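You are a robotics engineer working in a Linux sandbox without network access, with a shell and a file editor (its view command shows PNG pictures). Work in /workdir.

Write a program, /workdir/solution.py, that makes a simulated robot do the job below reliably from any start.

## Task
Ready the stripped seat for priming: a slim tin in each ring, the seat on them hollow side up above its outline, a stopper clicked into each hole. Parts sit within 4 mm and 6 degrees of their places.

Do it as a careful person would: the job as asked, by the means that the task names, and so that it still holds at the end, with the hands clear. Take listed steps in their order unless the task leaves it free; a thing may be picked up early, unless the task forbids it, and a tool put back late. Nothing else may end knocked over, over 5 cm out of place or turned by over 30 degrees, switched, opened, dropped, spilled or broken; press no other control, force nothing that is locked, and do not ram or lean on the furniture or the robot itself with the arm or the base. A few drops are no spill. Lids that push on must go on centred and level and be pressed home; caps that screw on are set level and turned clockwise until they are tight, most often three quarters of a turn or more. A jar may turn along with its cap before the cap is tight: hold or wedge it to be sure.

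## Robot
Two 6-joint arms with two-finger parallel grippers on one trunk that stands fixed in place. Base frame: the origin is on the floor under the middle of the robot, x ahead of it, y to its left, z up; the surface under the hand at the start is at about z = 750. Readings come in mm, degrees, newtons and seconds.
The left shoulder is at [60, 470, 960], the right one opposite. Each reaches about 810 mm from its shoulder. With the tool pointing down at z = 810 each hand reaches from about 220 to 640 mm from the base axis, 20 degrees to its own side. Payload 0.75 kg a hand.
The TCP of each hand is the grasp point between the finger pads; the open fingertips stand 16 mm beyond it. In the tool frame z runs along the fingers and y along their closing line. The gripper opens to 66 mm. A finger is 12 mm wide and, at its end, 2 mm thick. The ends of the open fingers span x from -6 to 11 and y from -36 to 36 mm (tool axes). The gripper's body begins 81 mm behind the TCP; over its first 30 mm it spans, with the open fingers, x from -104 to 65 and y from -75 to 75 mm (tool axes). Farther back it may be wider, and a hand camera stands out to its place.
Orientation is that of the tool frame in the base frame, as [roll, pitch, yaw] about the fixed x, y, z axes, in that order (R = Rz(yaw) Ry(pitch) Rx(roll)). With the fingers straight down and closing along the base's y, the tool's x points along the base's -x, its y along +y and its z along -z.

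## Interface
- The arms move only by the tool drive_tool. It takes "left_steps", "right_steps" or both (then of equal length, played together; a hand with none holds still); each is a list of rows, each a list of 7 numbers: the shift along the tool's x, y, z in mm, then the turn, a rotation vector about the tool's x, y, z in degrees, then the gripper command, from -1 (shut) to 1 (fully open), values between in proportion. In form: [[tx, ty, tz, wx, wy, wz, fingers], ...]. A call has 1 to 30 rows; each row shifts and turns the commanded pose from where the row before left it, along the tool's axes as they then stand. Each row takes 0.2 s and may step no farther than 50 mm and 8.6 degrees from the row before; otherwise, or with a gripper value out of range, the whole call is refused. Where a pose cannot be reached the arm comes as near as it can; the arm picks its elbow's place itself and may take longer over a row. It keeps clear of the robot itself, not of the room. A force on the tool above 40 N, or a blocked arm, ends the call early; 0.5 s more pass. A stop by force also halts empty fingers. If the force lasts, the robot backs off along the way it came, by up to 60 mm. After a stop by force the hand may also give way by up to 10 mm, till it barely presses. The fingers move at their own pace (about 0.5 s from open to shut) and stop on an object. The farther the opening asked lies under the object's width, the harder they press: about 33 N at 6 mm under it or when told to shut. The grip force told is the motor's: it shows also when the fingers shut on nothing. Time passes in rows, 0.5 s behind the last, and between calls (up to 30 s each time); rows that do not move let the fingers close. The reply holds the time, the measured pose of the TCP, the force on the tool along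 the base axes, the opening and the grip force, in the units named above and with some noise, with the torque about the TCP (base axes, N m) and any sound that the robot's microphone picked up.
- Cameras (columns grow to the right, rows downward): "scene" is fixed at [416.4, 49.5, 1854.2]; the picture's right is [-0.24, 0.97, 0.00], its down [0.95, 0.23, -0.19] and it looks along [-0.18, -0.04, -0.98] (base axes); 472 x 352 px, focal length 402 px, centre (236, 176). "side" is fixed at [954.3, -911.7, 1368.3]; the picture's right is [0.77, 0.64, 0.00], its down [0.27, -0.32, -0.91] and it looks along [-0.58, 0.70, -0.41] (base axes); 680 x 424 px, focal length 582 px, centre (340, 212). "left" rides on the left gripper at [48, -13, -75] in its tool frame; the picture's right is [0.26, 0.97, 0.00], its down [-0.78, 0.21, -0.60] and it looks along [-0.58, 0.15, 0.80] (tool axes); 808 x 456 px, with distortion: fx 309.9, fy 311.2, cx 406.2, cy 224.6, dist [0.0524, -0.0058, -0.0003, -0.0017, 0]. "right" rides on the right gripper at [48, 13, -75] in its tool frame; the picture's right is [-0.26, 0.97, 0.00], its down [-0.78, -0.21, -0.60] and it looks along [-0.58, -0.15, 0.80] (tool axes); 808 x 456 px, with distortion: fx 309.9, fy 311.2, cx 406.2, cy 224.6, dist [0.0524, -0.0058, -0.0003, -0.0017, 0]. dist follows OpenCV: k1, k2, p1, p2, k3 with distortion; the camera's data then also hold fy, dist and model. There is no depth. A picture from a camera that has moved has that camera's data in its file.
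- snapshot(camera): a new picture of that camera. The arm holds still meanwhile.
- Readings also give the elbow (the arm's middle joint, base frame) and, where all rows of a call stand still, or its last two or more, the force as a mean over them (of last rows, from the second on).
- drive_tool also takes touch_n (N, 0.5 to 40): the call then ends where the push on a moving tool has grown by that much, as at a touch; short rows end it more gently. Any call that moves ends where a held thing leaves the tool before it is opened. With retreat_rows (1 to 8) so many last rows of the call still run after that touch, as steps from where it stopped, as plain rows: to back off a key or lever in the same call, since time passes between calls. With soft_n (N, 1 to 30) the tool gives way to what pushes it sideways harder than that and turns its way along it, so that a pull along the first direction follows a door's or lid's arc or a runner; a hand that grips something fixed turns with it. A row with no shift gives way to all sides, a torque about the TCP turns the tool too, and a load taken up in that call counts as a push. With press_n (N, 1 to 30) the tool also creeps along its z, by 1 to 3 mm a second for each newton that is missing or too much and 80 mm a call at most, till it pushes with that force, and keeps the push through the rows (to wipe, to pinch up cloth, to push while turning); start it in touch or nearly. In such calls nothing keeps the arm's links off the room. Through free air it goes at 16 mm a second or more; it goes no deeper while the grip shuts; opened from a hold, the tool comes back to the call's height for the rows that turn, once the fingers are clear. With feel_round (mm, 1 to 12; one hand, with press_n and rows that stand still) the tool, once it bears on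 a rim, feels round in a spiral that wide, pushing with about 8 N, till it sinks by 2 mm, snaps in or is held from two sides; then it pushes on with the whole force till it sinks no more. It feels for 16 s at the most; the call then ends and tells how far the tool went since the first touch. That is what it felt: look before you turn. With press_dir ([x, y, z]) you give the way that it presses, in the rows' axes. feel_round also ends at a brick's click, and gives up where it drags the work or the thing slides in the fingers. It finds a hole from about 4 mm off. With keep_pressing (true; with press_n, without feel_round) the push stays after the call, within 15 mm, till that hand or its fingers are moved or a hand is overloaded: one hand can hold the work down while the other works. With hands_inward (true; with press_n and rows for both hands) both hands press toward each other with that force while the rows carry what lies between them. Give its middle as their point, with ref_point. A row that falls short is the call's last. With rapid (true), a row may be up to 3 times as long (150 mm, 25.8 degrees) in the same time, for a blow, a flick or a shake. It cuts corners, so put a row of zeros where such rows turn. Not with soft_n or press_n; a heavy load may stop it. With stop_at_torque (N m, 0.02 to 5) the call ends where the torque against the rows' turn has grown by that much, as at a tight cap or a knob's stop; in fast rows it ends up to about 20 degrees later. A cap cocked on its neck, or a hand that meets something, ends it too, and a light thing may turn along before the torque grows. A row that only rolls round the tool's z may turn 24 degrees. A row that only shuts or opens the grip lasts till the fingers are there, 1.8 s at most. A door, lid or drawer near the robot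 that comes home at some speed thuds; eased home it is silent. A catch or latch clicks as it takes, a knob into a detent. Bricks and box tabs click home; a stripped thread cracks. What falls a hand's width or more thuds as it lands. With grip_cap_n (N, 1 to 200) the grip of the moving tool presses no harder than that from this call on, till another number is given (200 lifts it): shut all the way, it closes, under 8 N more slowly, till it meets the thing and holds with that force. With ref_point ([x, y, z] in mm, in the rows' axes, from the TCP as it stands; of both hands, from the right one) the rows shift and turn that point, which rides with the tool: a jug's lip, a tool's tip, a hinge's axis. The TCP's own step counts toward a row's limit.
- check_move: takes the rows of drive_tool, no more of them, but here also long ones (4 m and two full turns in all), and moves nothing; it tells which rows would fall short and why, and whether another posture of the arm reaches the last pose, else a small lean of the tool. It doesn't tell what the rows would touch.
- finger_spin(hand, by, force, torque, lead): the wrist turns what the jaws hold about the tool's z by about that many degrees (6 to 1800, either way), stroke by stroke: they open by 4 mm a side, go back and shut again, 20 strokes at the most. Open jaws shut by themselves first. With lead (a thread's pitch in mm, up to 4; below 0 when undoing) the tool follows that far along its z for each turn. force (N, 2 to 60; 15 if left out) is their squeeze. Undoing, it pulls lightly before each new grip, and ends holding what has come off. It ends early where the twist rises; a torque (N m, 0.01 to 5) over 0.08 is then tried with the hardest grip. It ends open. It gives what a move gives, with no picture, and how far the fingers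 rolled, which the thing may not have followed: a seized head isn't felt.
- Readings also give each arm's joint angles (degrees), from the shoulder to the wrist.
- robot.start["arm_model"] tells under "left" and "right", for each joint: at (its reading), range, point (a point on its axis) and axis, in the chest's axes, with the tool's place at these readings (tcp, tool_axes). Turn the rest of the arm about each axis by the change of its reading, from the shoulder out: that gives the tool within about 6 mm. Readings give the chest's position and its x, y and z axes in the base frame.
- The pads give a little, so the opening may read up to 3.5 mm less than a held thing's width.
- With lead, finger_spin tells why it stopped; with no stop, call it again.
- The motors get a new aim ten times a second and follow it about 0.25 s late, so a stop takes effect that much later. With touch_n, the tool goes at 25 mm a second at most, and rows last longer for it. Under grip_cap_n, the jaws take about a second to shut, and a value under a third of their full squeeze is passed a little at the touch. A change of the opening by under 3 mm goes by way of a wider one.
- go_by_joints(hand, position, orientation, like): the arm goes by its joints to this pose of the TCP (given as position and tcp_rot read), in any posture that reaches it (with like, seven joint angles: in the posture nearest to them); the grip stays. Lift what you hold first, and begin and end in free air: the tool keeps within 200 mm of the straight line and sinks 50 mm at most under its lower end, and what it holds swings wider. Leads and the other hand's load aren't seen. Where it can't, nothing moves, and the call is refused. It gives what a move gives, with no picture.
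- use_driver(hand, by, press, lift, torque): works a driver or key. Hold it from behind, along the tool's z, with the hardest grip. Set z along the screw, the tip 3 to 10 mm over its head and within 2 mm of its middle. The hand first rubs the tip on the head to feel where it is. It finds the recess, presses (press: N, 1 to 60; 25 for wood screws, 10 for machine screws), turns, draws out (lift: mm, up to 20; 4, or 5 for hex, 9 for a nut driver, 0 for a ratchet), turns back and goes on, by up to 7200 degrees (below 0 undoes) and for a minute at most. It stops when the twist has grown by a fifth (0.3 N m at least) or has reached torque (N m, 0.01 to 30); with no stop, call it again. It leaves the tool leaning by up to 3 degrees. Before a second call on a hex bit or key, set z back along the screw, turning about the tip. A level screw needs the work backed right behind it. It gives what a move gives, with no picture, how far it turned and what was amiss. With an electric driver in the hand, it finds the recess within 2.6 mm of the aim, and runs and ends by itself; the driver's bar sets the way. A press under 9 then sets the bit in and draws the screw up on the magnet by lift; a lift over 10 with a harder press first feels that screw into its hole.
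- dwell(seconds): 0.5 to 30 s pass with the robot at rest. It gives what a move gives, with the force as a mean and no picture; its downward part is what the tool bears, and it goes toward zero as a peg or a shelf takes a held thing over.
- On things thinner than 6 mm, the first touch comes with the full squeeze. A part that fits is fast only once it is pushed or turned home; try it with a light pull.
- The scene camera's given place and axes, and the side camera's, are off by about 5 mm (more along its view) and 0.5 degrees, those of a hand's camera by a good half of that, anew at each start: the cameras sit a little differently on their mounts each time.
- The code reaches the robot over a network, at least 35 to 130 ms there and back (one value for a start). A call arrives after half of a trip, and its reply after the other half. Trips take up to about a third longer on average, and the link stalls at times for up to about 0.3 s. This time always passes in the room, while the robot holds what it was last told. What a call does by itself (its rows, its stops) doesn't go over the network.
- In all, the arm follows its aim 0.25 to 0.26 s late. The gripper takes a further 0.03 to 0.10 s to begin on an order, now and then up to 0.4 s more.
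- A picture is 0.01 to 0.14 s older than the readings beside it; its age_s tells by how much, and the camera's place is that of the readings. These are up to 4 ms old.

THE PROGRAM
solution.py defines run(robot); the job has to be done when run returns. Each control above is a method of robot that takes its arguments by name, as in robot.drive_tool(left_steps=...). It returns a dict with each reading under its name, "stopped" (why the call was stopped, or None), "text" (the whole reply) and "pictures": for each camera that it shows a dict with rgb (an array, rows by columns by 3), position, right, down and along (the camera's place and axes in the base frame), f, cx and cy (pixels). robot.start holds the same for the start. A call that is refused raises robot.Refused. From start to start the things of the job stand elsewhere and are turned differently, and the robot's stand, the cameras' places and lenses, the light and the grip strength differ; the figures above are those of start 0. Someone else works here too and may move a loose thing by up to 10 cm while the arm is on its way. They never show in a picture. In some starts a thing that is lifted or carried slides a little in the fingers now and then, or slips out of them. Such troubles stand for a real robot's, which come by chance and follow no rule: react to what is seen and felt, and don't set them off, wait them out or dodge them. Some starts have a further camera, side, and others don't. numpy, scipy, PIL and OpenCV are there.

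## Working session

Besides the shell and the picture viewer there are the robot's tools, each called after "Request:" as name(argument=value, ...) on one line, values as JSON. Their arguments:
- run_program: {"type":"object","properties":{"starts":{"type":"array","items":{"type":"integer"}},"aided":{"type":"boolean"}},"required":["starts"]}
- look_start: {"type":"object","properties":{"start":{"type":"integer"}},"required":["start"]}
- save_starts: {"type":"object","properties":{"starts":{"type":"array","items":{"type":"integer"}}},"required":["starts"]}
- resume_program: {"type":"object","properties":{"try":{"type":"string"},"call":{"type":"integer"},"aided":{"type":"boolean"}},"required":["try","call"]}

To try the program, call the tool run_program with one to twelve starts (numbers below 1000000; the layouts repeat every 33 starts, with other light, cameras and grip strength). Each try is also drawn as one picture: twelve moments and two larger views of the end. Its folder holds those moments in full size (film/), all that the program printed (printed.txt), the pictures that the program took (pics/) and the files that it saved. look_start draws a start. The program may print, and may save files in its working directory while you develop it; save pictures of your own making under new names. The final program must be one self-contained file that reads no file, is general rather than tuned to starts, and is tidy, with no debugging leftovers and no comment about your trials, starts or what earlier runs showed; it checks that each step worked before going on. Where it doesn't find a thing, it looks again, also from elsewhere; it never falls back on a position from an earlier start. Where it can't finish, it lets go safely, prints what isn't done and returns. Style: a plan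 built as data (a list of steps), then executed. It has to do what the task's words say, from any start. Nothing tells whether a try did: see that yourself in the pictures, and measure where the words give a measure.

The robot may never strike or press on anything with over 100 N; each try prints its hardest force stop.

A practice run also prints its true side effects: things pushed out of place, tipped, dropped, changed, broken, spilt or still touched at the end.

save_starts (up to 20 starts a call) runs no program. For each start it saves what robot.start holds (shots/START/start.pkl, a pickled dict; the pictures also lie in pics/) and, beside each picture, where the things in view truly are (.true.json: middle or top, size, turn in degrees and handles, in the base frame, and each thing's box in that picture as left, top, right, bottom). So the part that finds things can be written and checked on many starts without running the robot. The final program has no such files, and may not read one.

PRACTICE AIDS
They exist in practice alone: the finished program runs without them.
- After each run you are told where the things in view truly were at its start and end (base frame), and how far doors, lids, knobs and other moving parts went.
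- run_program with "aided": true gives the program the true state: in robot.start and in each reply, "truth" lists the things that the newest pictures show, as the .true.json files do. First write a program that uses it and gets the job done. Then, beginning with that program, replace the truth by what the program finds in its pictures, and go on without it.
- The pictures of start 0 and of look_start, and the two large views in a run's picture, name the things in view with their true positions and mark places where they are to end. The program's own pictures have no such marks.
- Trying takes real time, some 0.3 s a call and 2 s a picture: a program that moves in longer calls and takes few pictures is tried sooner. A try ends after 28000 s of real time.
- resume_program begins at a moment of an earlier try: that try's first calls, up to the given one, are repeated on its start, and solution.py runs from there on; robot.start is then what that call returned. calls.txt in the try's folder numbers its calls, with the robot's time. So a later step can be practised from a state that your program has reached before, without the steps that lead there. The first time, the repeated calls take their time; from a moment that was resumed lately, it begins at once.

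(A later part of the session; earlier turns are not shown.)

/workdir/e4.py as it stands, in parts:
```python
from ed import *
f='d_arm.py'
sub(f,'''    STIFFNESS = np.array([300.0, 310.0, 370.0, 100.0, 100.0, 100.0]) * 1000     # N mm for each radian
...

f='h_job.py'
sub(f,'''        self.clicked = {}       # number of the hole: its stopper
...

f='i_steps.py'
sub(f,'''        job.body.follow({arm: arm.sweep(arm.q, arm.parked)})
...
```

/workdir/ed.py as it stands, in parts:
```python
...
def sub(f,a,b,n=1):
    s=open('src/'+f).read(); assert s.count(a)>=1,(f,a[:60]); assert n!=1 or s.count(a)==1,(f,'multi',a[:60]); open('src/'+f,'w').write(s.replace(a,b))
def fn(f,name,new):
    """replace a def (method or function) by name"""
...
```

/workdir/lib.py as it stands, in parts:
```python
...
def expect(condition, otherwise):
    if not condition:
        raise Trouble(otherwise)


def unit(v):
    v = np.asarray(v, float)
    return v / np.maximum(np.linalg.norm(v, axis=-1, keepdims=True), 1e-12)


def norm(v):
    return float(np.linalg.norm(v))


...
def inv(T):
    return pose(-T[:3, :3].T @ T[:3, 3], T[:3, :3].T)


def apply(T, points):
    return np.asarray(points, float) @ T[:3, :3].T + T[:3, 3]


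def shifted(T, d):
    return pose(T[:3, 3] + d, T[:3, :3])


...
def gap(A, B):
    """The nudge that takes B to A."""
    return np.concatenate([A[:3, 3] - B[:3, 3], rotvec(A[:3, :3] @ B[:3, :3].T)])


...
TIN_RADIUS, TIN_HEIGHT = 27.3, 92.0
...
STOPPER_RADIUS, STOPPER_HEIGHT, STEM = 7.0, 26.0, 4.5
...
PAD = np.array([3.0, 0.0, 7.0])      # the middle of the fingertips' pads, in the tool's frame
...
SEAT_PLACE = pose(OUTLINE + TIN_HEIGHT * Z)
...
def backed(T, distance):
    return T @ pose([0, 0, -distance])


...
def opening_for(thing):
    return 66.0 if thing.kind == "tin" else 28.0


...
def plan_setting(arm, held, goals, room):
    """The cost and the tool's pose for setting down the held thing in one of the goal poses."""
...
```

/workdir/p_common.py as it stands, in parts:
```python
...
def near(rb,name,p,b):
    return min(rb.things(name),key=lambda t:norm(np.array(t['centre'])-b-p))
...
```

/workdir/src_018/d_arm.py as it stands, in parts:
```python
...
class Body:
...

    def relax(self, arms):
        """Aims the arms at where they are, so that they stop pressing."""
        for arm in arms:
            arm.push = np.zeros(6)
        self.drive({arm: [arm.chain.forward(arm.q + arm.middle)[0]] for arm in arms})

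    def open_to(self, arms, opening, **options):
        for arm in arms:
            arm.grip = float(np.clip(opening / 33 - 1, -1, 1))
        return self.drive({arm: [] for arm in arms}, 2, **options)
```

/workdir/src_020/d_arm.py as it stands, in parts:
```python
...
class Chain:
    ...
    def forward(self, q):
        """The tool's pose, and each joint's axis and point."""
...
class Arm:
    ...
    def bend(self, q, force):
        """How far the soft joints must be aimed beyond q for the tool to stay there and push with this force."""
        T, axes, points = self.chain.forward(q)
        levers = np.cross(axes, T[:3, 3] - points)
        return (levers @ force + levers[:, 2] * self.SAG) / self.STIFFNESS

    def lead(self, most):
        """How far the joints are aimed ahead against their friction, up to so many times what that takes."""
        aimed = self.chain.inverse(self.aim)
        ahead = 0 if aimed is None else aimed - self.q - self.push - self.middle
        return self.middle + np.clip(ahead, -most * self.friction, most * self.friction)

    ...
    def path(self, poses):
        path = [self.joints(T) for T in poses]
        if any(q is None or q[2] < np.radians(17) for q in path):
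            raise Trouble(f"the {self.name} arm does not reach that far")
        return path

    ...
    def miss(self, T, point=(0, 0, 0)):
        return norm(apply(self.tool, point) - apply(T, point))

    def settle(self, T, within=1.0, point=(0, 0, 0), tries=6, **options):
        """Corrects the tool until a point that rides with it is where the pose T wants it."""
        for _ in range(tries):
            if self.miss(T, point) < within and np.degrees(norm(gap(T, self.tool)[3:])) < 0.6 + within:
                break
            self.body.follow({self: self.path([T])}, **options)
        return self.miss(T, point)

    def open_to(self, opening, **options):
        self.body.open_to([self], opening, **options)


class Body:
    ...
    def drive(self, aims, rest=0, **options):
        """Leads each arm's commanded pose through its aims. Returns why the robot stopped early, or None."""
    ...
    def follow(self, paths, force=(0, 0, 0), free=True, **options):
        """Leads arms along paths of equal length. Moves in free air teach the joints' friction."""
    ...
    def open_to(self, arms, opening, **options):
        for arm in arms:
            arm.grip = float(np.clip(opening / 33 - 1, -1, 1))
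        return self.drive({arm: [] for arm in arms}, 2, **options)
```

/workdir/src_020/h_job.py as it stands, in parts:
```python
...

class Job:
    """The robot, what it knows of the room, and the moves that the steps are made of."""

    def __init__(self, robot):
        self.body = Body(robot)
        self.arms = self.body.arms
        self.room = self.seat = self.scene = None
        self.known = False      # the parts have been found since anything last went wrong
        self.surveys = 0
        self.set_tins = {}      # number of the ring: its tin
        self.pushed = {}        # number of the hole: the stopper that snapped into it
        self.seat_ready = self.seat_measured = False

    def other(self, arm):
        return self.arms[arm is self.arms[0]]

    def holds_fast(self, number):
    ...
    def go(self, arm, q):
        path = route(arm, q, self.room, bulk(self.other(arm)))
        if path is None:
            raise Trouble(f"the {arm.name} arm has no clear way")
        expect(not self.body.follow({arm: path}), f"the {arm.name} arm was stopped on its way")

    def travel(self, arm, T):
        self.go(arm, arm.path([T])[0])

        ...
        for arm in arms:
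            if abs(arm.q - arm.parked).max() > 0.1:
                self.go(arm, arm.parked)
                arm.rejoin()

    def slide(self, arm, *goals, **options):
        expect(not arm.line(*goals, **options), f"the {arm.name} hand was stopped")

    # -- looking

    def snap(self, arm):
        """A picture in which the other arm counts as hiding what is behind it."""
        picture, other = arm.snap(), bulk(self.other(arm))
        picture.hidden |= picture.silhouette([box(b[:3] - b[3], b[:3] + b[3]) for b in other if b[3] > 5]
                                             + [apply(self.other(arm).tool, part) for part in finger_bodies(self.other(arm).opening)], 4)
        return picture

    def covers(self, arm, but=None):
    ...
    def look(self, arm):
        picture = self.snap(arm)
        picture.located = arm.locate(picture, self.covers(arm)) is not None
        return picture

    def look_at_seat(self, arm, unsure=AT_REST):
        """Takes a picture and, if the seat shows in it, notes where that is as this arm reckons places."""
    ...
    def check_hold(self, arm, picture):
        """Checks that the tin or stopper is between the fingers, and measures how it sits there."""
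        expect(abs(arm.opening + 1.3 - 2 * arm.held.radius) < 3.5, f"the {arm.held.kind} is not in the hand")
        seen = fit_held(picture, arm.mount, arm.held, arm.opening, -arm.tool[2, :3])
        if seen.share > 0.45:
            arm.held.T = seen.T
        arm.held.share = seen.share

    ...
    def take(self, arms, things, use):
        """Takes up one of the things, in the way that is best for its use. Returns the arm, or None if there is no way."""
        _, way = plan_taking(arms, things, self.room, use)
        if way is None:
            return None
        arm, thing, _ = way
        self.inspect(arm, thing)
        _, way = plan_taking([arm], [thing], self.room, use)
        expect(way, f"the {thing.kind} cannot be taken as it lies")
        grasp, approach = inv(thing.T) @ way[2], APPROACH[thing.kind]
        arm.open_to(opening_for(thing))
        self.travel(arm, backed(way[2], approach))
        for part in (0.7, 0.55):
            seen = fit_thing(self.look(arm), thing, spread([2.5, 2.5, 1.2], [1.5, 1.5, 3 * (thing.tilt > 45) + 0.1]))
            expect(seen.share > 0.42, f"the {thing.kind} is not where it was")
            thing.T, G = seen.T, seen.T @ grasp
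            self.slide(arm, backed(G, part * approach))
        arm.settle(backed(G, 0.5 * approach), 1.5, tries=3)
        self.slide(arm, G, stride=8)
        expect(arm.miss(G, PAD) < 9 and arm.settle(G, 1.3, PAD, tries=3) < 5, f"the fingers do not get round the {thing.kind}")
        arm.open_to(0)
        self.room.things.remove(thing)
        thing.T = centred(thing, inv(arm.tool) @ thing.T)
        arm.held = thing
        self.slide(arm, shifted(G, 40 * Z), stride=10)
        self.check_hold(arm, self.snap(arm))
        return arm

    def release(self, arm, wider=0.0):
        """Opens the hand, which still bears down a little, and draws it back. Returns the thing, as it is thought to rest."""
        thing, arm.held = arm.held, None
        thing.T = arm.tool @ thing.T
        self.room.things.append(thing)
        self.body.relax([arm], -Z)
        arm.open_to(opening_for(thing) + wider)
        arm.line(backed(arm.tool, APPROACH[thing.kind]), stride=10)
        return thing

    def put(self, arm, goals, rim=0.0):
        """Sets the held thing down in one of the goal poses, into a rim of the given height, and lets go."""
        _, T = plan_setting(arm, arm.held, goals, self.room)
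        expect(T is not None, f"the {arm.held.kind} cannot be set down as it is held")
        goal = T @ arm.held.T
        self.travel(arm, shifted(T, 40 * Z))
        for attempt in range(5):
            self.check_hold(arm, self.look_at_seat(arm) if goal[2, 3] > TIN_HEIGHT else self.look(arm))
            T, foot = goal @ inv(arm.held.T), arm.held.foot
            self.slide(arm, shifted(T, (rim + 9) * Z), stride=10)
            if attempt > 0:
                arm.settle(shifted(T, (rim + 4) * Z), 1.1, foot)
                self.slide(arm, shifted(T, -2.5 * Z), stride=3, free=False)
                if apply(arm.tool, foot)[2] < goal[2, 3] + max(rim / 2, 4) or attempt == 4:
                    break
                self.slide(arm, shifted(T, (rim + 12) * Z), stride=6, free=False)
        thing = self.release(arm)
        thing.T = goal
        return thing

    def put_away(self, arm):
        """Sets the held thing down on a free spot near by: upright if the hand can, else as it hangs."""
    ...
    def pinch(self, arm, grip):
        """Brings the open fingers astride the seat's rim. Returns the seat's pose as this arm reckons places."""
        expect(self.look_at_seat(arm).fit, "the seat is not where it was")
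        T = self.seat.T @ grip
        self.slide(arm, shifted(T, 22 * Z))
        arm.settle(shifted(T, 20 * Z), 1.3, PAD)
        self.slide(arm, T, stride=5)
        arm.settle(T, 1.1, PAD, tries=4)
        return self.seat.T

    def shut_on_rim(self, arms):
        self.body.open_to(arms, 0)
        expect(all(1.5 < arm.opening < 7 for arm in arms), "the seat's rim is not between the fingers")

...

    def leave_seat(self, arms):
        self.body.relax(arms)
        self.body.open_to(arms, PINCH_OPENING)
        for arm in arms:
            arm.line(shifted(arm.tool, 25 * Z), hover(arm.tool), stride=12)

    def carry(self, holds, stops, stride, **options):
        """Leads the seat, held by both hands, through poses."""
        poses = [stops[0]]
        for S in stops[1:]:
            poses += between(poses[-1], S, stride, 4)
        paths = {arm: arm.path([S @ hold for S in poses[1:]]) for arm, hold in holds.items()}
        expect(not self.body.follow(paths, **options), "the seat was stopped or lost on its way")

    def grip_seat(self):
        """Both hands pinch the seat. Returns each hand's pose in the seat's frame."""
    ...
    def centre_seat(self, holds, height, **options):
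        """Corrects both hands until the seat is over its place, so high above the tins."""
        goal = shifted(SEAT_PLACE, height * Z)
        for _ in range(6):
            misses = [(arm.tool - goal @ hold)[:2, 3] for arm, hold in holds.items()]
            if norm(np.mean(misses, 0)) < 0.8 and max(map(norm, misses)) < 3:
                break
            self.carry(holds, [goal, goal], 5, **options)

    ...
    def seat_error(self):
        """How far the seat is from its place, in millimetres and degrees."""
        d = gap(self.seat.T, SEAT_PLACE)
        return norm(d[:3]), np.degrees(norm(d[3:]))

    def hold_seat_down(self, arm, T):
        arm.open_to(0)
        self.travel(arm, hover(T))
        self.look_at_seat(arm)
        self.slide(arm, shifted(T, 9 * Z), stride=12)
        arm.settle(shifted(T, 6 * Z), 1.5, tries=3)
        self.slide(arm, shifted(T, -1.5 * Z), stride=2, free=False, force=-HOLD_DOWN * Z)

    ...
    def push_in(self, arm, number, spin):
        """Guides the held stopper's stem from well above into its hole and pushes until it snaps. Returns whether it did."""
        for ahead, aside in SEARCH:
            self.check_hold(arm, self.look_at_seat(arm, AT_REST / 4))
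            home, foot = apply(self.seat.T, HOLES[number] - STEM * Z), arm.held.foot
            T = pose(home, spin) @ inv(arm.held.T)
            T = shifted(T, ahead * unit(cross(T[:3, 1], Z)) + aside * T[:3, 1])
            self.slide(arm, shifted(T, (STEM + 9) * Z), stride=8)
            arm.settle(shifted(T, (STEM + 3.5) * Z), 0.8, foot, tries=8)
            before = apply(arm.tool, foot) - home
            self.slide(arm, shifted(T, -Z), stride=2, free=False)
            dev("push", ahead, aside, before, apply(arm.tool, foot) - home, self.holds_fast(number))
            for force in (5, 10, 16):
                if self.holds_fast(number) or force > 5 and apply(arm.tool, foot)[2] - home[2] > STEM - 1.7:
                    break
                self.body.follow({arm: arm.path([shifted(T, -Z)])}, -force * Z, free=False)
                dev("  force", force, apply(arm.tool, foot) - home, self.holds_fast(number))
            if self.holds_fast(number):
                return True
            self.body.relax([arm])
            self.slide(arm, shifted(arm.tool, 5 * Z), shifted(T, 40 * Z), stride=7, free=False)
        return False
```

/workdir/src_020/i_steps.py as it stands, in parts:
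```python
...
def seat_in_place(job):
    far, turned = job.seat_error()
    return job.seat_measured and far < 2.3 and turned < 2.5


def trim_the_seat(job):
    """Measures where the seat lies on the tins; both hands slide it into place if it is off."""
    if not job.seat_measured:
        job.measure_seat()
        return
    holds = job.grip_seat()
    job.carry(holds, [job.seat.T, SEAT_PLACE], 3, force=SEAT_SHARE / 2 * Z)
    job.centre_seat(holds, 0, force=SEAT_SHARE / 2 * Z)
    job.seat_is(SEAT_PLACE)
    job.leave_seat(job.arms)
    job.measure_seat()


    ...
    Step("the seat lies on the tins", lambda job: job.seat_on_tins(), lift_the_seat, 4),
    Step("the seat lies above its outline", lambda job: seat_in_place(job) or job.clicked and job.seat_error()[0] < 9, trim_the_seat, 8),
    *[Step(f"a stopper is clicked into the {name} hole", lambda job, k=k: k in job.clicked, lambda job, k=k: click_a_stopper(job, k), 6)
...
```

```bash
cd /workdir && cat > e6.py <<'E'
from ed import *
f='h_job.py'
sub(f,'''    # -- looking
''','''    def near(self, arm, T, way, distances):
        """Nears the pose T from one side, in stages: joints that keep going one way come to rest most exactly."""
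        for distance in distances:
            self.slide(arm, shifted(T, distance * way), stride=5)

    # -- looking
''')
sub(f,'''        arm.settle(backed(G, 0.5 * approach), 1.5, tries=3)
        self.slide(arm, G, stride=8)
        expect(arm.miss(G, PAD) < 9 and arm.settle(G, 1.3, PAD, tries=3) < 5,''','''        arm.settle(backed(G, 0.53 * approach), 3.2)
        self.near(arm, G, -approach * G[:3, 2], (0.36, 0.17, 0))
        expect(arm.miss(G, PAD) < 9 and arm.settle(G, 2.5, PAD) < 5,''')
sub(f,'''        self.body.relax([arm], -Z)
        arm.open_to(opening_for(thing) + wider)
''','''        arm.open_to(opening_for(thing) + wider)
        self.body.relax([arm])
''')
sub(f,'Opens the hand, which still bears down a little, and draws it back.','Opens the hand before it eases off, so as not to pull, and draws it back.')
fn(f,'put','''
    def put(self, arm, goals, rim=0.0):
        """Sets the held thing down in one of the goal poses, into a rim of the given height, and lets go."""
        _, T = plan_setting(arm, arm.held, goals, self.room)
        expect(T is not None, f"the {arm.held.kind} cannot be set down as it is held")
        goal = T @ arm.held.T
        self.travel(arm, shifted(T, 40 * Z))
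        for tries_left in (3, 2, 1, 0):
            for heights in ((24, 16), (10, 4)):
                self.check_hold(arm, self.look_at_seat(arm) if goal[2, 3] > TIN_HEIGHT else self.look(arm))
                T = goal @ inv(arm.held.T)
                self.near(arm, shifted(T, rim * Z), Z, heights)
            arm.settle(shifted(T, (rim + 4) * Z), 2.0, arm.held.foot)
            self.slide(arm, shifted(T, -2.5 * Z), stride=3, free=False)
            if apply(arm.tool, arm.held.foot)[2] < goal[2, 3] + max(rim / 2, 4) or not tries_left:
                break
            self.slide(arm, shifted(T, 40 * Z), stride=6, free=False)
        thing = self.release(arm)
        thing.T = goal
        return thing
''')
sub(f,'''        self.slide(arm, shifted(T, 22 * Z))
        arm.settle(shifted(T, 20 * Z), 1.3, PAD)
        self.slide(arm, T, stride=5)
        arm.settle(T, 1.1, PAD, tries=4)
''','''        self.near(arm, T, Z, (30, 22, 14, 7, 0))
        arm.settle(T, 1.8, PAD)
''')
sub(f,'''        self.body.open_to(arms, 0)
        expect(all''','''        self.unbound = {arm: arm.middle for arm in arms}
        self.body.open_to(arms, 0)
        expect(all''')
sub(f,'''    def leave_seat(self, arms):
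''','''    def leave_seat(self, arms):
        for arm in arms:
            arm.middle = self.unbound.get(arm, arm.middle)
''')
sub(f,'''        self.seat_ready = self.seat_measured = False

''','''        self.seat_ready = self.seat_measured = False
        self.trims = 0
        self.unbound = {}       # what each arm knew of its joints before it took hold of the seat

''')
sub(f,'''for S in poses[1:]]) for arm, hold in holds.items()}''','''for S in poses[1:]]) for arm, hold in eased(holds).items()}''')
sub(f,'''            misses = [(arm.tool - goal @ hold)[:2, 3] for arm, hold in holds.items()]''','''            misses = [(arm.tool - goal @ hold)[:2, 3] for arm, hold in eased(holds).items()]''')
sub(f,'''class Job:''','''def eased(holds):
    """The holds on the seat, set as far apart as the hands are, so that these do not strain against each other."""
    (one, A), (two, B) = holds.items()
    span = (A - B)[:3, 3]
    slack = (norm((one.tool - two.tool)[:3, 3]) - norm(span)) / 2 * unit(span)
    return {one: shifted(A, slack), two: shifted(B, -slack)}


class Job:''')
sub(f,'''        self.slide(arm, shifted(T, 9 * Z), stride=12)
        arm.settle(shifted(T, 6 * Z), 1.5, tries=3)
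''','''        self.near(arm, T, Z, (22, 13, 6))
''')
sub(f,'''            self.slide(arm, shifted(T, (STEM + 9) * Z), stride=8)
            arm.settle(shifted(T, (STEM + 3.5) * Z), 0.8, foot, tries=8)
''','''            self.near(arm, shifted(T, STEM * Z), Z, (22, 15, 9, 3))
            arm.settle(shifted(T, (STEM + 3) * Z), 1.8, foot)
''')
f='d_arm.py'
sub(f,'def settle(self, T, within=1.0, point=(0, 0, 0), tries=6, **options):','def settle(self, T, within, point=(0, 0, 0)):')
sub(f,'''        for _ in range(tries):
            if self.miss(T, point) < within and np.degrees(norm(gap(T, self.tool)[3:])) < 0.6 + within:
                break
            self.body.follow({self: self.path([T])}, **options)
''','''        for _ in range(3):
            if self.miss(T, point) > within:
                self.body.follow({self: self.path([T])})
''')
fn(f,'relax','''
    def relax(self, arms):
        """Aims the arms at where they are, so that they stop pressing."""
        aims = {}
        for arm in arms:
            lead, arm.push = arm.lead(0.6), arm.bend(arm.q, np.zeros(3))
            aims[arm] = [arm.chain.forward(arm.q + lead + arm.push)[0]]
        self.drive(aims)
''')
f='i_steps.py'
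sub(f,'far < 2.3 and turned < 2.5','far < 2.3 + 0.12 * job.trims and turned < 2.5')
sub(f,'''    holds = job.grip_seat()
    job.carry(holds, [job.seat.T, SEAT_PLACE]''','''    job.trims += 1
    holds = job.grip_seat()
    job.carry(holds, [job.seat.T, SEAT_PLACE]''')
sub(f,'job.seat_error()[0] < 9, trim_the_seat, 8)','job.seat_error()[0] < 9, trim_the_seat, 14)')
E
python e6.py && ./build.sh && python fake.py "[0]" && cp -r src src_022
```

```text
0 [372 120] |2 sR-0:0.0 |3 tR24:0.3 |3 tR-0:0.1 |4 |4 |5 |7 sR41:2.3 |8 sR24:2.6 |9 sR-0:0.5 |10 |11 59s 1276
```

Request:
run_program(starts=[43,47,49,50,51,52,53,56,61,64,55,44], aided=true)

```text
start 43: the program ran to its end; ended at 657 s after 348 calls; force stops 0; side effects: none; picture: runs/022_start43/film.png
truly, at the start (base frame, mm): stripped seat middle [423.0, 300.0, 767.0], turned 91.0 degrees; slim tin middle [488.0, -286.0, 805.0], turned -179.0 degrees; slim tin middle [362.0, -159.0, 805.0], turned -68.0 degrees; masking stopper middle [343.0, -455.0, 763.0], turned -154.0 degrees; masking stopper middle [488.0, -207.0, 772.0], turned -56.0 degrees; masking stopper middle [381.0, -50.0, 772.0], turned 50.0 degrees; spraying board middle [422.0, 20.0, 759.0], turned -90.0 degrees; wire brush middle [572.0, -145.0, 770.0], turned -90.0 degrees; flat screwdriver middle [625.0, -150.0, 765.0], turned 92.0 degrees; cordless drill wire brush middle [730.0, -163.0, 952.0], turned to 0.0 degrees (shut 0.0, open 360.0); cordless drill gear slider middle [730.0, -8.0, 988.0], slid to 0.0 (shut 0.0, open 14.0); hub cap middle [625.0, -350.0, 782.0], turned -70.0 degrees; sanding block middle [595.0, 50.0, 765.0], turned -86.0 degrees
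truly, at the end (base frame, mm): stripped seat middle [422.0, -65.0, 859.0], turned -91.0 degrees; slim tin middle [422.0, -143.0, 805.0], turned -165.0 degrees; slim tin middle [422.0, -8.0, 805.0], turned -68.0 degrees; masking stopper middle [420.0, -186.0, 867.0], turned -125.0 degrees; masking stopper middle [481.0, -3.0, 867.0], turned -65.0 degrees; masking stopper middle [365.0, -1.0, 867.0], turned 80.0 degrees; steel parts dish middle [625.0, -518.0, 771.0], turned -90.0 degrees
truly, parts that move: cordless drill wire brush turns from 0 (shut) to 360 (open) degrees: 0 at the start, 0 to 0 on the way, 0 at the end; cordless drill gear slider slides from 0 (shut) to 14 (open) mm: 0 at the start, 0 to 0 on the way, 0 at the end; cordless drill reversing slider slides from 0 (shut) to 6 (open) mm: 0 at the start, 0 to 0 on the way, 0 at the end; cordless drill trigger slides from 0 (shut) to 9 (open) mm: -0 at the start, -0 to -0 on the way, -0 at the end
Not yet so that no stopper is in the way: the stopper cannot be taken as it lies.
Done: the seat is ready for priming.

start 47: the program ran to its end; ended at 715 s after 335 calls; force stops 0; side effects: none; picture: runs/022_start47/film.png
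truly, at the start (base frame, mm): stripped seat middle [472.0, 327.0, 767.0], turned -90.0 degrees; slim tin middle [402.0, -111.0, 805.0], turned -177.0 degrees; slim tin middle [524.0, -167.0, 805.0], turned 53.0 degrees; masking stopper middle [457.0, 38.0, 772.0], turned -28.0 degrees; masking stopper middle [354.0, -33.0, 763.0], turned 60.0 degrees; masking stopper middle [555.0, -82.0, 772.0], turned -96.0 degrees; spraying board middle [472.0, 70.0, 759.0], turned -90.0 degrees; sanding block middle [645.0, 100.0, 765.0], turned -86.0 degrees; wire brush middle [622.0, -95.0, 770.0], turned -90.0 degrees; cotton rag middle [676.0, 267.0, 756.0], its own corners [[720.0, 307.0, 753.0], [771.0, 207.0, 753.0], [618.0, 169.0, 753.0], [585.0, 333.0, 753.0]], 94% lying open; cordless drill gear slider middle [780.0, 42.0, 988.0], slid to 0.0 (shut 0.0, open 14.0); rusty bolt middle [645.0, 400.0, 764.0], turned -90.0 degrees; cordless drill middle [780.0, 32.0, 896.0], turned -90.0 degrees; cordless drill reversing slider middle [783.0, 51.0, 908.0], slid to 0.0 (shut 0.0, open 6.0); cordless drill trigger middle [780.0, 27.0, 904.0], slid to -0.0 (shut 0.0, open 9.0); flat screwdriver middle [675.0, -100.0, 765.0], turned 92.0 degrees
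truly, at the end (base frame, mm): stripped seat middle [472.0, 328.0, 767.0], turned -90.0 degrees; slim tin middle [486.0, -401.0, 796.0], turned 154.0 degrees; slim tin middle [501.0, -269.0, 787.0], turned 82.0 degrees; masking stopper middle [383.0, -372.0, 763.0], turned 18.0 degrees; masking stopper middle [498.0, -312.0, 766.0], turned 34.0 degrees; masking stopper middle [548.0, -312.0, 772.0], turned -20.0 degrees
truly, parts that move: cordless drill gear slider slides from 0 (shut) to 14 (open) mm: 0 at the start, 0 to 0 on the way, 0 at the end; cordless drill reversing slider slides from 0 (shut) to 6 (open) mm: 0 at the start, 0 to 0 on the way, 0 at the end; cordless drill trigger slides from 0 (shut) to 9 (open) mm: -0 at the start, -0 to -0 on the way, -0 at the end; cordless drill wire brush turns from 0 (shut) to 360 (open) degrees: 0 at the start, 0 to 0 on the way, 0 at the end
Not yet so that no stopper is in the way: a tin is not where it was.
Not yet so that no stopper is in the way: no hand can get at a stopper that is in the way.
Not yet so that no stopper is in the way: no hand can get at a stopper that is in the way.
Not yet so that no stopper is in the way: no hand can get at a stopper that is in the way.
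Not yet so that no stopper is in the way: no hand can get at a stopper that is in the way.
Not yet so that no stopper is in the way: no hand can get at a stopper that is in the way.
Not yet so that no stopper is in the way: no hand can get at a stopper that is in the way.
Not yet so that no stopper is in the way: no hand can get at a stopper that is in the way.
Not yet so that no stopper is in the way: no hand can get at a stopper that is in the way.
Not yet so that no stopper is in the way: no hand can get at a stopper that is in the way.
Not done: no stopper is in the way; a tin stands in each ring; the seat lies within reach of both hands; the seat lies on the tins; the seat lies above its outline; a stopper is clicked into the far rear hole; a stopper is clicked into the near rear hole; a stopper is clicked into the nose hole; the seat still lies above its outline.

start 49: the program ran to its end; ended at 702 s after 396 calls; force stops 0; side effects: none; picture: runs/022_start49/film.png
truly, at the start (base frame, mm): stripped seat middle [422.0, 327.0, 767.0], turned -90.0 degrees; slim tin middle [343.0, -158.0, 805.0], turned 162.0 degrees; slim tin middle [462.0, -188.0, 805.0], turned 149.0 degrees; masking stopper middle [449.0, -310.0, 772.0], turned 53.0 degrees; masking stopper middle [424.0, -83.0, 772.0], turned 51.0 degrees; masking stopper middle [364.0, -415.0, 763.0], turned -118.0 degrees; wire brush middle [572.0, -95.0, 770.0], turned -90.0 degrees; spraying board middle [422.0, 70.0, 759.0], turned -90.0 degrees; flat screwdriver middle [625.0, -100.0, 765.0], turned 92.0 degrees; hub cap middle [625.0, -300.0, 782.0], turned -70.0 degrees; tricycle wheel middle [625.0, -300.0, 765.0], turned -70.0 degrees; cordless drill wire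 brush middle [730.0, -113.0, 952.0], turned to 0.0 degrees (shut 0.0, open 360.0); sanding block middle [595.0, 100.0, 765.0], turned -86.0 degrees; cordless drill trigger middle [730.0, 27.0, 904.0], slid to -0.0 (shut 0.0, open 9.0); cordless drill gear slider middle [730.0, 42.0, 988.0], slid to 0.0 (shut 0.0, open 14.0); cordless drill middle [730.0, 32.0, 896.0], turned -90.0 degrees
truly, at the end (base frame, mm): stripped seat middle [421.0, -17.0, 859.0], turned -91.0 degrees; slim tin middle [422.0, -93.0, 805.0], turned 161.0 degrees; slim tin middle [423.0, 43.0, 805.0], turned 148.0 degrees; masking stopper middle [480.0, 44.0, 867.0], turned 72.0 degrees; masking stopper middle [364.0, 46.0, 867.0], turned -15.0 degrees; masking stopper middle [419.0, -139.0, 867.0], turned -103.0 degrees; rusty nut middle [575.0, 435.0, 752.0], turned -90.0 degrees
truly, parts that move: cordless drill wire brush turns from 0 (shut) to 360 (open) degrees: 0 at the start, 0 to 0 on the way, 0 at the end; cordless drill trigger slides from 0 (shut) to 9 (open) mm: -0 at the start, -0 to -0 on the way, -0 at the end; cordless drill gear slider slides from 0 (shut) to 14 (open) mm: 0 at the start, 0 to 0 on the way, 0 at the end; cordless drill reversing slider slides from 0 (shut) to 6 (open) mm: 0 at the start, 0 to 0 on the way, 0 at the end
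Not yet so that a stopper is clicked into the near rear hole: the stopper is not in the hand.
Done: the seat is ready for priming.

start 50: the program ran to its end; ended at 968 s after 516 calls; force stops 0; side effects: none; picture: runs/022_start50/film.png
truly, at the start (base frame, mm): stripped seat middle [422.0, 277.0, 767.0], turned -90.0 degrees; slim tin middle [404.0, -477.0, 796.0], turned 33.0 degrees; slim tin middle [370.0, -225.0, 805.0], turned 7.0 degrees; masking stopper middle [443.0, -208.0, 772.0], turned -57.0 degrees; masking stopper middle [311.0, -422.0, 763.0], turned 11.0 degrees; masking stopper middle [297.0, -171.0, 763.0], turned 162.0 degrees; spraying board middle [422.0, 20.0, 759.0], turned -90.0 degrees; wire brush middle [572.0, -145.0, 770.0], turned -90.0 degrees; hub cap middle [625.0, -350.0, 782.0], turned -70.0 degrees; tricycle wheel middle [625.0, -350.0, 765.0], turned -70.0 degrees; sanding block middle [595.0, 50.0, 765.0], turned -86.0 degrees; flat screwdriver middle [625.0, -150.0, 765.0], turned 92.0 degrees; cordless drill wire brush middle [730.0, -163.0, 952.0], turned to 0.0 degrees (shut 0.0, open 360.0); lid middle [760.0, -335.0, 869.0], turned -85.0 degrees; cordless drill gear slider middle [730.0, -8.0, 988.0], slid to 0.0 (shut 0.0, open 14.0); steel parts dish middle [625.0, -518.0, 771.0], turned -90.0 degrees
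truly, at the end (base frame, mm): stripped seat middle [422.0, -65.0, 859.0], turned -91.0 degrees; slim tin middle [423.0, -8.0, 805.0], turned 78.0 degrees; slim tin middle [422.0, -143.0, 805.0], turned 7.0 degrees; masking stopper middle [481.0, -3.0, 867.0], turned 18.0 degrees; masking stopper middle [365.0, -2.0, 867.0], turned -29.0 degrees; masking stopper middle [421.0, -187.0, 867.0], turned 146.0 degrees; steel parts dish middle [625.0, -518.0, 771.0], turned -90.0 degrees
truly, parts that move: cordless drill wire brush turns from 0 (shut) to 360 (open) degrees: 0 at the start, 0 to 0 on the way, 0 at the end; cordless drill gear slider slides from 0 (shut) to 14 (open) mm: 0 at the start, 0 to 0 on the way, 0 at the end; cordless drill reversing slider slides from 0 (shut) to 6 (open) mm: 0 at the start, 0 to 0 on the way, 0 at the end; cordless drill trigger slides from 0 (shut) to 9 (open) mm: -0 at the start, -0 to -0 on the way, -0 at the end
Not yet so that no stopper is in the way: the tin is not in the hand.
Not yet so that the seat lies on the tins: the seat was stopped or lost on its way.
Not yet so that no stopper is in the way: no hand can get at a stopper that is in the way.
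Not yet so that no stopper is in the way: no hand can get at a stopper that is in the way.
Done: the seat is ready for priming.

start 51: the program ran to its end; ended at 577 s after 330 calls; force stops 0; side effects: none; picture: runs/022_start51/film.png
truly, at the start (base frame, mm): stripped seat middle [422.0, 327.0, 767.0], turned -90.0 degrees; slim tin middle [465.0, -175.0, 805.0], turned 165.0 degrees; slim tin middle [472.0, -348.0, 805.0], turned -119.0 degrees; masking stopper middle [321.0, -358.0, 763.0], turned 67.0 degrees; masking stopper middle [373.0, -416.0, 763.0], turned -47.0 degrees; masking stopper middle [452.0, -47.0, 772.0], turned -72.0 degrees; hub cap middle [625.0, -300.0, 782.0], turned -70.0 degrees; tricycle wheel middle [625.0, -300.0, 765.0], turned -70.0 degrees; wire brush middle [572.0, -95.0, 770.0], turned -90.0 degrees; cordless drill wire brush middle [730.0, -113.0, 952.0], turned to 0.0 degrees (shut 0.0, open 360.0); spraying board middle [422.0, 70.0, 759.0], turned -90.0 degrees; lid middle [760.0, -285.0, 869.0], turned -85.0 degrees; steel parts dish middle [625.0, -468.0, 771.0], turned -90.0 degrees; flat screwdriver middle [625.0, -100.0, 765.0], turned 92.0 degrees; lid middle [765.0, -510.0, 985.0], turned -110.0 degrees; gloss paint tin middle [760.0, -285.0, 808.0], turned -85.0 degrees
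truly, at the end (base frame, mm): stripped seat middle [423.0, -16.0, 859.0], turned -90.0 degrees; slim tin middle [422.0, 43.0, 805.0], turned -180.0 degrees; slim tin middle [422.0, -93.0, 805.0], turned -89.0 degrees; masking stopper middle [424.0, -138.0, 867.0], turned 19.0 degrees; masking stopper middle [365.0, 46.0, 867.0], turned -47.0 degrees; masking stopper middle [481.0, 47.0, 867.0], turned -72.0 degrees; rusty nut middle [575.0, 435.0, 752.0], turned -90.0 degrees
truly, parts that move: cordless drill wire brush turns from 0 (shut) to 360 (open) degrees: 0 at the start, 0 to 0 on the way, 0 at the end; cordless drill gear slider slides from 0 (shut) to 14 (open) mm: 0 at the start, 0 to 0 on the way, 0 at the end; cordless drill reversing slider slides from 0 (shut) to 6 (open) mm: 0 at the start, 0 to 0 on the way, 0 at the end; cordless drill trigger slides from 0 (shut) to 9 (open) mm: -0 at the start, -0 to -0 on the way, -0 at the end
Done: the seat is ready for priming.

start 52: the program ran to its end; ended at 586 s after 310 calls; force stops 0; side effects: none; picture: runs/022_start52/film.png
truly, at the start (base frame, mm): stripped seat middle [398.0, 232.0, 767.0], turned 82.0 degrees; slim tin middle [412.0, -204.0, 805.0], turned 157.0 degrees; slim tin middle [360.0, -72.0, 805.0], turned 148.0 degrees; masking stopper middle [389.0, -447.0, 763.0], turned -177.0 degrees; masking stopper middle [462.0, -20.0, 772.0], turned 1.0 degrees; masking stopper middle [354.0, -418.0, 763.0], turned 82.0 degrees; wire brush middle [572.0, -145.0, 770.0], turned -90.0 degrees; spraying board middle [422.0, 20.0, 759.0], turned -90.0 degrees; flat screwdriver middle [625.0, -150.0, 765.0], turned 92.0 degrees; cordless drill wire brush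 middle [730.0, -163.0, 952.0], turned to 0.0 degrees (shut 0.0, open 360.0); sanding block middle [595.0, 50.0, 765.0], turned -86.0 degrees; hub cap middle [625.0, -350.0, 782.0], turned -70.0 degrees; cordless drill trigger middle [730.0, -23.0, 904.0], slid to -0.0 (shut 0.0, open 9.0); cordless drill gear slider middle [730.0, -8.0, 988.0], slid to 0.0 (shut 0.0, open 14.0); cordless drill middle [730.0, -18.0, 896.0], turned -90.0 degrees; tricycle wheel middle [625.0, -350.0, 765.0], turned -70.0 degrees
truly, at the end (base frame, mm): stripped seat middle [421.0, -64.0, 859.0], turned -91.0 degrees; slim tin middle [422.0, -143.0, 805.0], turned 172.0 degrees; slim tin middle [423.0, -7.0, 805.0], turned 147.0 degrees; masking stopper middle [364.0, -1.0, 867.0], turned -103.0 degrees; masking stopper middle [480.0, -3.0, 867.0], turned 91.0 degrees; masking stopper middle [420.0, -186.0, 867.0], turned 50.0 degrees; steel parts dish middle [625.0, -518.0, 771.0], turned -90.0 degrees
truly, parts that move: cordless drill wire brush turns from 0 (shut) to 360 (open) degrees: 0 at the start, 0 to 0 on the way, 0 at the end; cordless drill trigger slides from 0 (shut) to 9 (open) mm: -0 at the start, -0 to -0 on the way, -0 at the end; cordless drill gear slider slides from 0 (shut) to 14 (open) mm: 0 at the start, 0 to 0 on the way, 0 at the end; cordless drill reversing slider slides from 0 (shut) to 6 (open) mm: 0 at the start, 0 to 0 on the way, 0 at the end
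Done: the seat is ready for priming.

start 53: the program ran to its end; ended at 550 s after 310 calls; force stops 0; side effects: none; picture: runs/022_start53/film.png
truly, at the start (base frame, mm): stripped seat middle [477.0, 256.0, 767.0], turned 101.0 degrees; slim tin middle [443.0, -120.0, 805.0], turned -35.0 degrees; slim tin middle [515.0, -308.0, 805.0], turned 167.0 degrees; masking stopper middle [442.0, -386.0, 772.0], turned -23.0 degrees; masking stopper middle [524.0, -66.0, 772.0], turned -167.0 degrees; masking stopper middle [466.0, -487.0, 763.0], turned 28.0 degrees; spraying board middle [522.0, -30.0, 759.0], turned -90.0 degrees
truly, at the end (base frame, mm): stripped seat middle [522.0, -117.0, 859.0], turned -89.0 degrees; slim tin middle [522.0, -59.0, 805.0], turned -35.0 degrees; slim tin middle [524.0, -194.0, 805.0], turned -178.0 degrees; masking stopper middle [523.0, -239.0, 867.0], turned 8.0 degrees; masking stopper middle [579.0, -54.0, 867.0], turned -106.0 degrees; masking stopper middle [463.0, -56.0, 867.0], turned 44.0 degrees
truly, parts that move: cordless drill gear slider slides from 0 (shut) to 14 (open) mm: 0 at the start, 0 to 0 on the way, 0 at the end; cordless drill reversing slider slides from 0 (shut) to 6 (open) mm: 0 at the start, 0 to 0 on the way, 0 at the end; cordless drill trigger slides from 0 (shut) to 9 (open) mm: -0 at the start, -0 to -0 on the way, -0 at the end; cordless drill wire brush turns from 0 (shut) to 360 (open) degrees: 0 at the start, 0 to 0 on the way, 0 at the end
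Done: the seat is ready for priming.

start 56: the program ran to its end; ended at 589 s after 325 calls; force stops 0; side effects: none; picture: runs/022_start56/film.png
truly, at the start (base frame, mm): stripped seat middle [447.0, 394.0, 767.0], turned -87.0 degrees; slim tin middle [497.0, -179.0, 805.0], turned 31.0 degrees; slim tin middle [520.0, -420.0, 796.0], turned 115.0 degrees; masking stopper middle [363.0, -374.0, 763.0], turned 112.0 degrees; masking stopper middle [581.0, -166.0, 772.0], turned 93.0 degrees; masking stopper middle [370.0, -261.0, 772.0], turned -65.0 degrees; spraying board middle [472.0, 70.0, 759.0], turned -90.0 degrees; wire brush middle [622.0, -95.0, 770.0], turned -90.0 degrees; hub cap middle [675.0, -300.0, 782.0], turned -70.0 degrees; sanding block middle [645.0, 100.0, 765.0], turned -86.0 degrees; flat screwdriver middle [675.0, -100.0, 765.0], turned 92.0 degrees; tricycle wheel middle [675.0, -300.0, 765.0], turned -70.0 degrees; cordless drill wire brush middle [780.0, -113.0, 952.0], turned to 0.0 degrees (shut 0.0, open 360.0)
truly, at the end (base frame, mm): stripped seat middle [473.0, -15.0, 859.0], turned -90.0 degrees; slim tin middle [473.0, 44.0, 805.0], turned 45.0 degrees; slim tin middle [472.0, -95.0, 805.0], turned 160.0 degrees; masking stopper middle [472.0, -137.0, 867.0], turned 128.0 degrees; masking stopper middle [531.0, 47.0, 867.0], turned 30.0 degrees; masking stopper middle [415.0, 48.0, 867.0], turned -9.0 degrees
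truly, parts that move: cordless drill wire brush turns from 0 (shut) to 360 (open) degrees: 0 at the start, 0 to 0 on the way, 0 at the end; cordless drill gear slider slides from 0 (shut) to 14 (open) mm: 0 at the start, 0 to 0 on the way, 0 at the end; cordless drill reversing slider slides from 0 (shut) to 6 (open) mm: 0 at the start, 0 to 0 on the way, 0 at the end; cordless drill trigger slides from 0 (shut) to 9 (open) mm: -0 at the start, -0 to -0 on the way, -0 at the end
Not yet so that no stopper is in the way: the stopper cannot be taken as it lies.
Done: the seat is ready for priming.

start 61: the program ran to its end; ended at 749 s after 421 calls; force stops 0; side effects: none; picture: runs/022_start61/film.png
truly, at the start (base frame, mm): stripped seat middle [472.0, 377.0, 767.0], turned -90.0 degrees; slim tin middle [427.0, -374.0, 796.0], turned -132.0 degrees; slim tin middle [464.0, -180.0, 805.0], turned 48.0 degrees; masking stopper middle [376.0, 24.0, 772.0], turned -99.0 degrees; masking stopper middle [402.0, -126.0, 772.0], turned -178.0 degrees; masking stopper middle [464.0, -299.0, 772.0], turned -32.0 degrees; spraying board middle [472.0, 120.0, 759.0], turned -90.0 degrees; wire brush middle [622.0, -45.0, 770.0], turned -90.0 degrees
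truly, at the end (base frame, mm): stripped seat middle [473.0, 33.0, 859.0], turned -89.0 degrees; slim tin middle [473.0, -44.0, 805.0], turned -102.0 degrees; slim tin middle [472.0, 92.0, 805.0], turned 109.0 degrees; masking stopper middle [530.0, 97.0, 867.0], turned -60.0 degrees; masking stopper middle [414.0, 95.0, 867.0], turned 122.0 degrees; masking stopper middle [474.0, -88.0, 867.0], turned -16.0 degrees
truly, parts that move: cordless drill gear slider slides from 0 (shut) to 14 (open) mm: 0 at the start, 0 to 0 on the way, 0 at the end; cordless drill reversing slider slides from 0 (shut) to 6 (open) mm: 0 at the start, 0 to 0 on the way, 0 at the end; cordless drill trigger slides from 0 (shut) to 9 (open) mm: -0 at the start, -0 to -0 on the way, -0 at the end; cordless drill wire brush turns from 0 (shut) to 360 (open) degrees: 0 at the start, 0 to 0 on the way, 0 at the end
Not yet so that a stopper is clicked into the far rear hole: the stopper cannot be pushed in as it is held.
Done: the seat is ready for priming.

start 64: the program ran to its end; ended at 1083 s after 365 calls; force stops 0; side effects: none; picture: runs/022_start64/film.png
truly, at the start (base frame, mm): stripped seat middle [455.0, 386.0, 767.0], turned -95.0 degrees; slim tin middle [537.0, 38.0, 805.0], turned 167.0 degrees; slim tin middle [530.0, -108.0, 805.0], turned -131.0 degrees; masking stopper middle [463.0, -267.0, 772.0], turned -4.0 degrees; masking stopper middle [520.0, -219.0, 772.0], turned 7.0 degrees; masking stopper middle [376.0, -21.0, 772.0], turned -86.0 degrees; spraying board middle [472.0, 120.0, 759.0], turned -90.0 degrees; sanding block middle [645.0, 150.0, 765.0], turned -86.0 degrees; cotton rag middle [676.0, 317.0, 756.0],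 its own corners [[720.0, 357.0, 753.0], [771.0, 257.0, 753.0], [618.0, 219.0, 753.0], [585.0, 383.0, 753.0]], 94% lying open; cordless drill gear slider middle [780.0, 92.0, 988.0], slid to 0.0 (shut 0.0, open 14.0); rusty bolt middle [645.0, 450.0, 764.0], turned -90.0 degrees
truly, at the end (base frame, mm): stripped seat middle [415.0, 142.0, 774.0], turned -101.0 degrees; slim tin middle [484.0, 12.0, 787.0], turned -118.0 degrees; slim tin middle [471.0, -44.0, 805.0], turned -130.0 degrees; masking stopper middle [463.0, -267.0, 772.0], turned -4.0 degrees; masking stopper middle [520.0, -219.0, 772.0], turned 7.0 degrees; masking stopper middle [515.0, -275.0, 772.0], turned -116.0 degrees
truly, parts that move: cordless drill gear slider slides from 0 (shut) to 14 (open) mm: 0 at the start, 0 to 0 on the way, 0 at the end; cordless drill reversing slider slides from 0 (shut) to 6 (open) mm: 0 at the start, 0 to 0 on the way, 0 at the end; cordless drill trigger slides from 0 (shut) to 9 (open) mm: -0 at the start, -0 to -0 on the way, -0 at the end; cordless drill wire brush turns from 0 (shut) to 360 (open) degrees: 0 at the start, 0 to 0 on the way, 0 at the end
Not yet so that the seat lies on the tins: the seat was stopped or lost on its way.
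Not yet so that a tin stands in each ring: no hand can get at a tin.
Not yet so that a tin stands in each ring: no hand can get at a tin.
Not yet so that a tin stands in each ring: no hand can get at a tin.
Not yet so that no stopper is in the way: no hand can get at a stopper that is in the way.
Not yet so that a tin stands in each ring: no hand can get at a tin.
Not yet so that a tin stands in each ring: no hand can get at a tin.
Not yet so that a tin stands in each ring: no hand can get at a tin.
Not yet so that a tin stands in each ring: no hand can get at a tin.
Not yet so that no stopper is in the way: the stopper cannot be taken as it lies.
Not yet so that a tin stands in each ring: no hand can get at a tin.
Not done: a tin stands in each ring; the seat lies within reach of both hands; the seat lies on the tins; the seat lies above its outline; a stopper is clicked into the far rear hole; a stopper is clicked into the near rear hole; a stopper is clicked into the nose hole; the seat still lies above its outline.

start 55: the program ran to its end; ended at 761 s after 438 calls; force stops 0; side effects: none; picture: runs/022_start55/film.png
truly, at the start (base frame, mm): stripped seat middle [494.0, 376.0, 767.0], turned 95.0 degrees; slim tin middle [535.0, -334.0, 805.0], turned -22.0 degrees; slim tin middle [454.0, -163.0, 805.0], turned -64.0 degrees; masking stopper middle [421.0, -21.0, 772.0], turned 159.0 degrees; masking stopper middle [521.0, -103.0, 766.0], turned -12.0 degrees; masking stopper middle [498.0, -4.0, 766.0], turned -32.0 degrees; spraying board middle [522.0, 70.0, 759.0], turned -90.0 degrees; wire brush middle [672.0, -95.0, 770.0], turned -90.0 degrees
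truly, at the end (base frame, mm): stripped seat middle [522.0, -15.0, 859.0], turned -90.0 degrees; slim tin middle [522.0, -92.0, 805.0], turned 9.0 degrees; slim tin middle [522.0, 43.0, 805.0], turned -79.0 degrees; masking stopper middle [581.0, 47.0, 867.0], turned 141.0 degrees; masking stopper middle [522.0, -137.0, 867.0], turned 144.0 degrees; masking stopper middle [465.0, 47.0, 867.0], turned 104.0 degrees
truly, parts that move: cordless drill gear slider slides from 0 (shut) to 14 (open) mm: 0 at the start, 0 to 0 on the way, 0 at the end; cordless drill reversing slider slides from 0 (shut) to 6 (open) mm: 0 at the start, 0 to 0 on the way, 0 at the end; cordless drill trigger slides from 0 (shut) to 9 (open) mm: -0 at the start, -0 to -0 on the way, -0 at the end; cordless drill wire brush turns from 0 (shut) to 360 (open) degrees: 0 at the start, 0 to 0 on the way, 0 at the end
Not yet so that a stopper is clicked into the nose hole: a stopper is not where it was.
Done: the seat is ready for priming.

start 44: the program ran to its end; ended at 826 s after 429 calls; force stops 0; side effects: none; picture: runs/022_start44/film.png
truly, at the start (base frame, mm): stripped seat middle [422.0, 327.0, 767.0], turned -90.0 degrees; slim tin middle [371.0, -11.0, 805.0], turned -103.0 degrees; slim tin middle [411.0, -425.0, 777.0], turned 174.0 degrees; masking stopper middle [316.0, 96.0, 772.0], turned 25.0 degrees; masking stopper middle [381.0, -92.0, 772.0], turned -157.0 degrees; masking stopper middle [480.0, -405.0, 763.0], turned 1.0 degrees; spraying board middle [422.0, 70.0, 759.0], turned -90.0 degrees; wire brush middle [572.0, -95.0, 770.0], turned -90.0 degrees; sanding block middle [595.0, 100.0, 765.0], turned -86.0 degrees; cordless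 drill wire brush middle [730.0, -113.0, 952.0], turned to 0.0 degrees (shut 0.0, open 360.0); flat screwdriver middle [625.0, -100.0, 765.0], turned 92.0 degrees; cordless drill gear slider middle [730.0, 42.0, 988.0], slid to 0.0 (shut 0.0, open 14.0); cordless drill middle [730.0, 32.0, 896.0], turned -90.0 degrees; cotton rag middle [626.0, 267.0, 756.0], its own corners [[670.0, 307.0, 753.0], [721.0, 207.0, 753.0], [568.0, 169.0, 753.0], [535.0, 333.0, 753.0]], 94% lying open; cordless drill reversing slider middle [733.0, 51.0, 908.0], slid to 0.0 (shut 0.0, open 6.0); cordless drill trigger middle [730.0, 27.0, 904.0], slid to -0.0 (shut 0.0, open 9.0)
truly, at the end (base frame, mm): stripped seat middle [424.0, -14.0, 859.0], turned -90.0 degrees; slim tin middle [423.0, 42.0, 805.0], turned -88.0 degrees; slim tin middle [423.0, -93.0, 805.0], turned -80.0 degrees; masking stopper middle [482.0, 48.0, 867.0], turned 84.0 degrees; masking stopper middle [366.0, 48.0, 867.0], turned -177.0 degrees; masking stopper middle [423.0, -136.0, 867.0], turned 159.0 degrees; rusty nut middle [575.0, 435.0, 752.0], turned -90.0 degrees
truly, parts that move: cordless drill wire brush turns from 0 (shut) to 360 (open) degrees: 0 at the start, 0 to 0 on the way, 0 at the end; cordless drill gear slider slides from 0 (shut) to 14 (open) mm: 0 at the start, 0 to 0 on the way, 0 at the end; cordless drill reversing slider slides from 0 (shut) to 6 (open) mm: 0 at the start, 0 to 0 on the way, 0 at the end; cordless drill trigger slides from 0 (shut) to 9 (open) mm: -0 at the start, -0 to -0 on the way, -0 at the end
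Not yet so that a stopper is clicked into the nose hole: the stopper is not where it was.
Not yet so that a stopper is clicked into the nose hole: no hand can bring a stopper to its hole.
Done: the seat is ready for priming.
```

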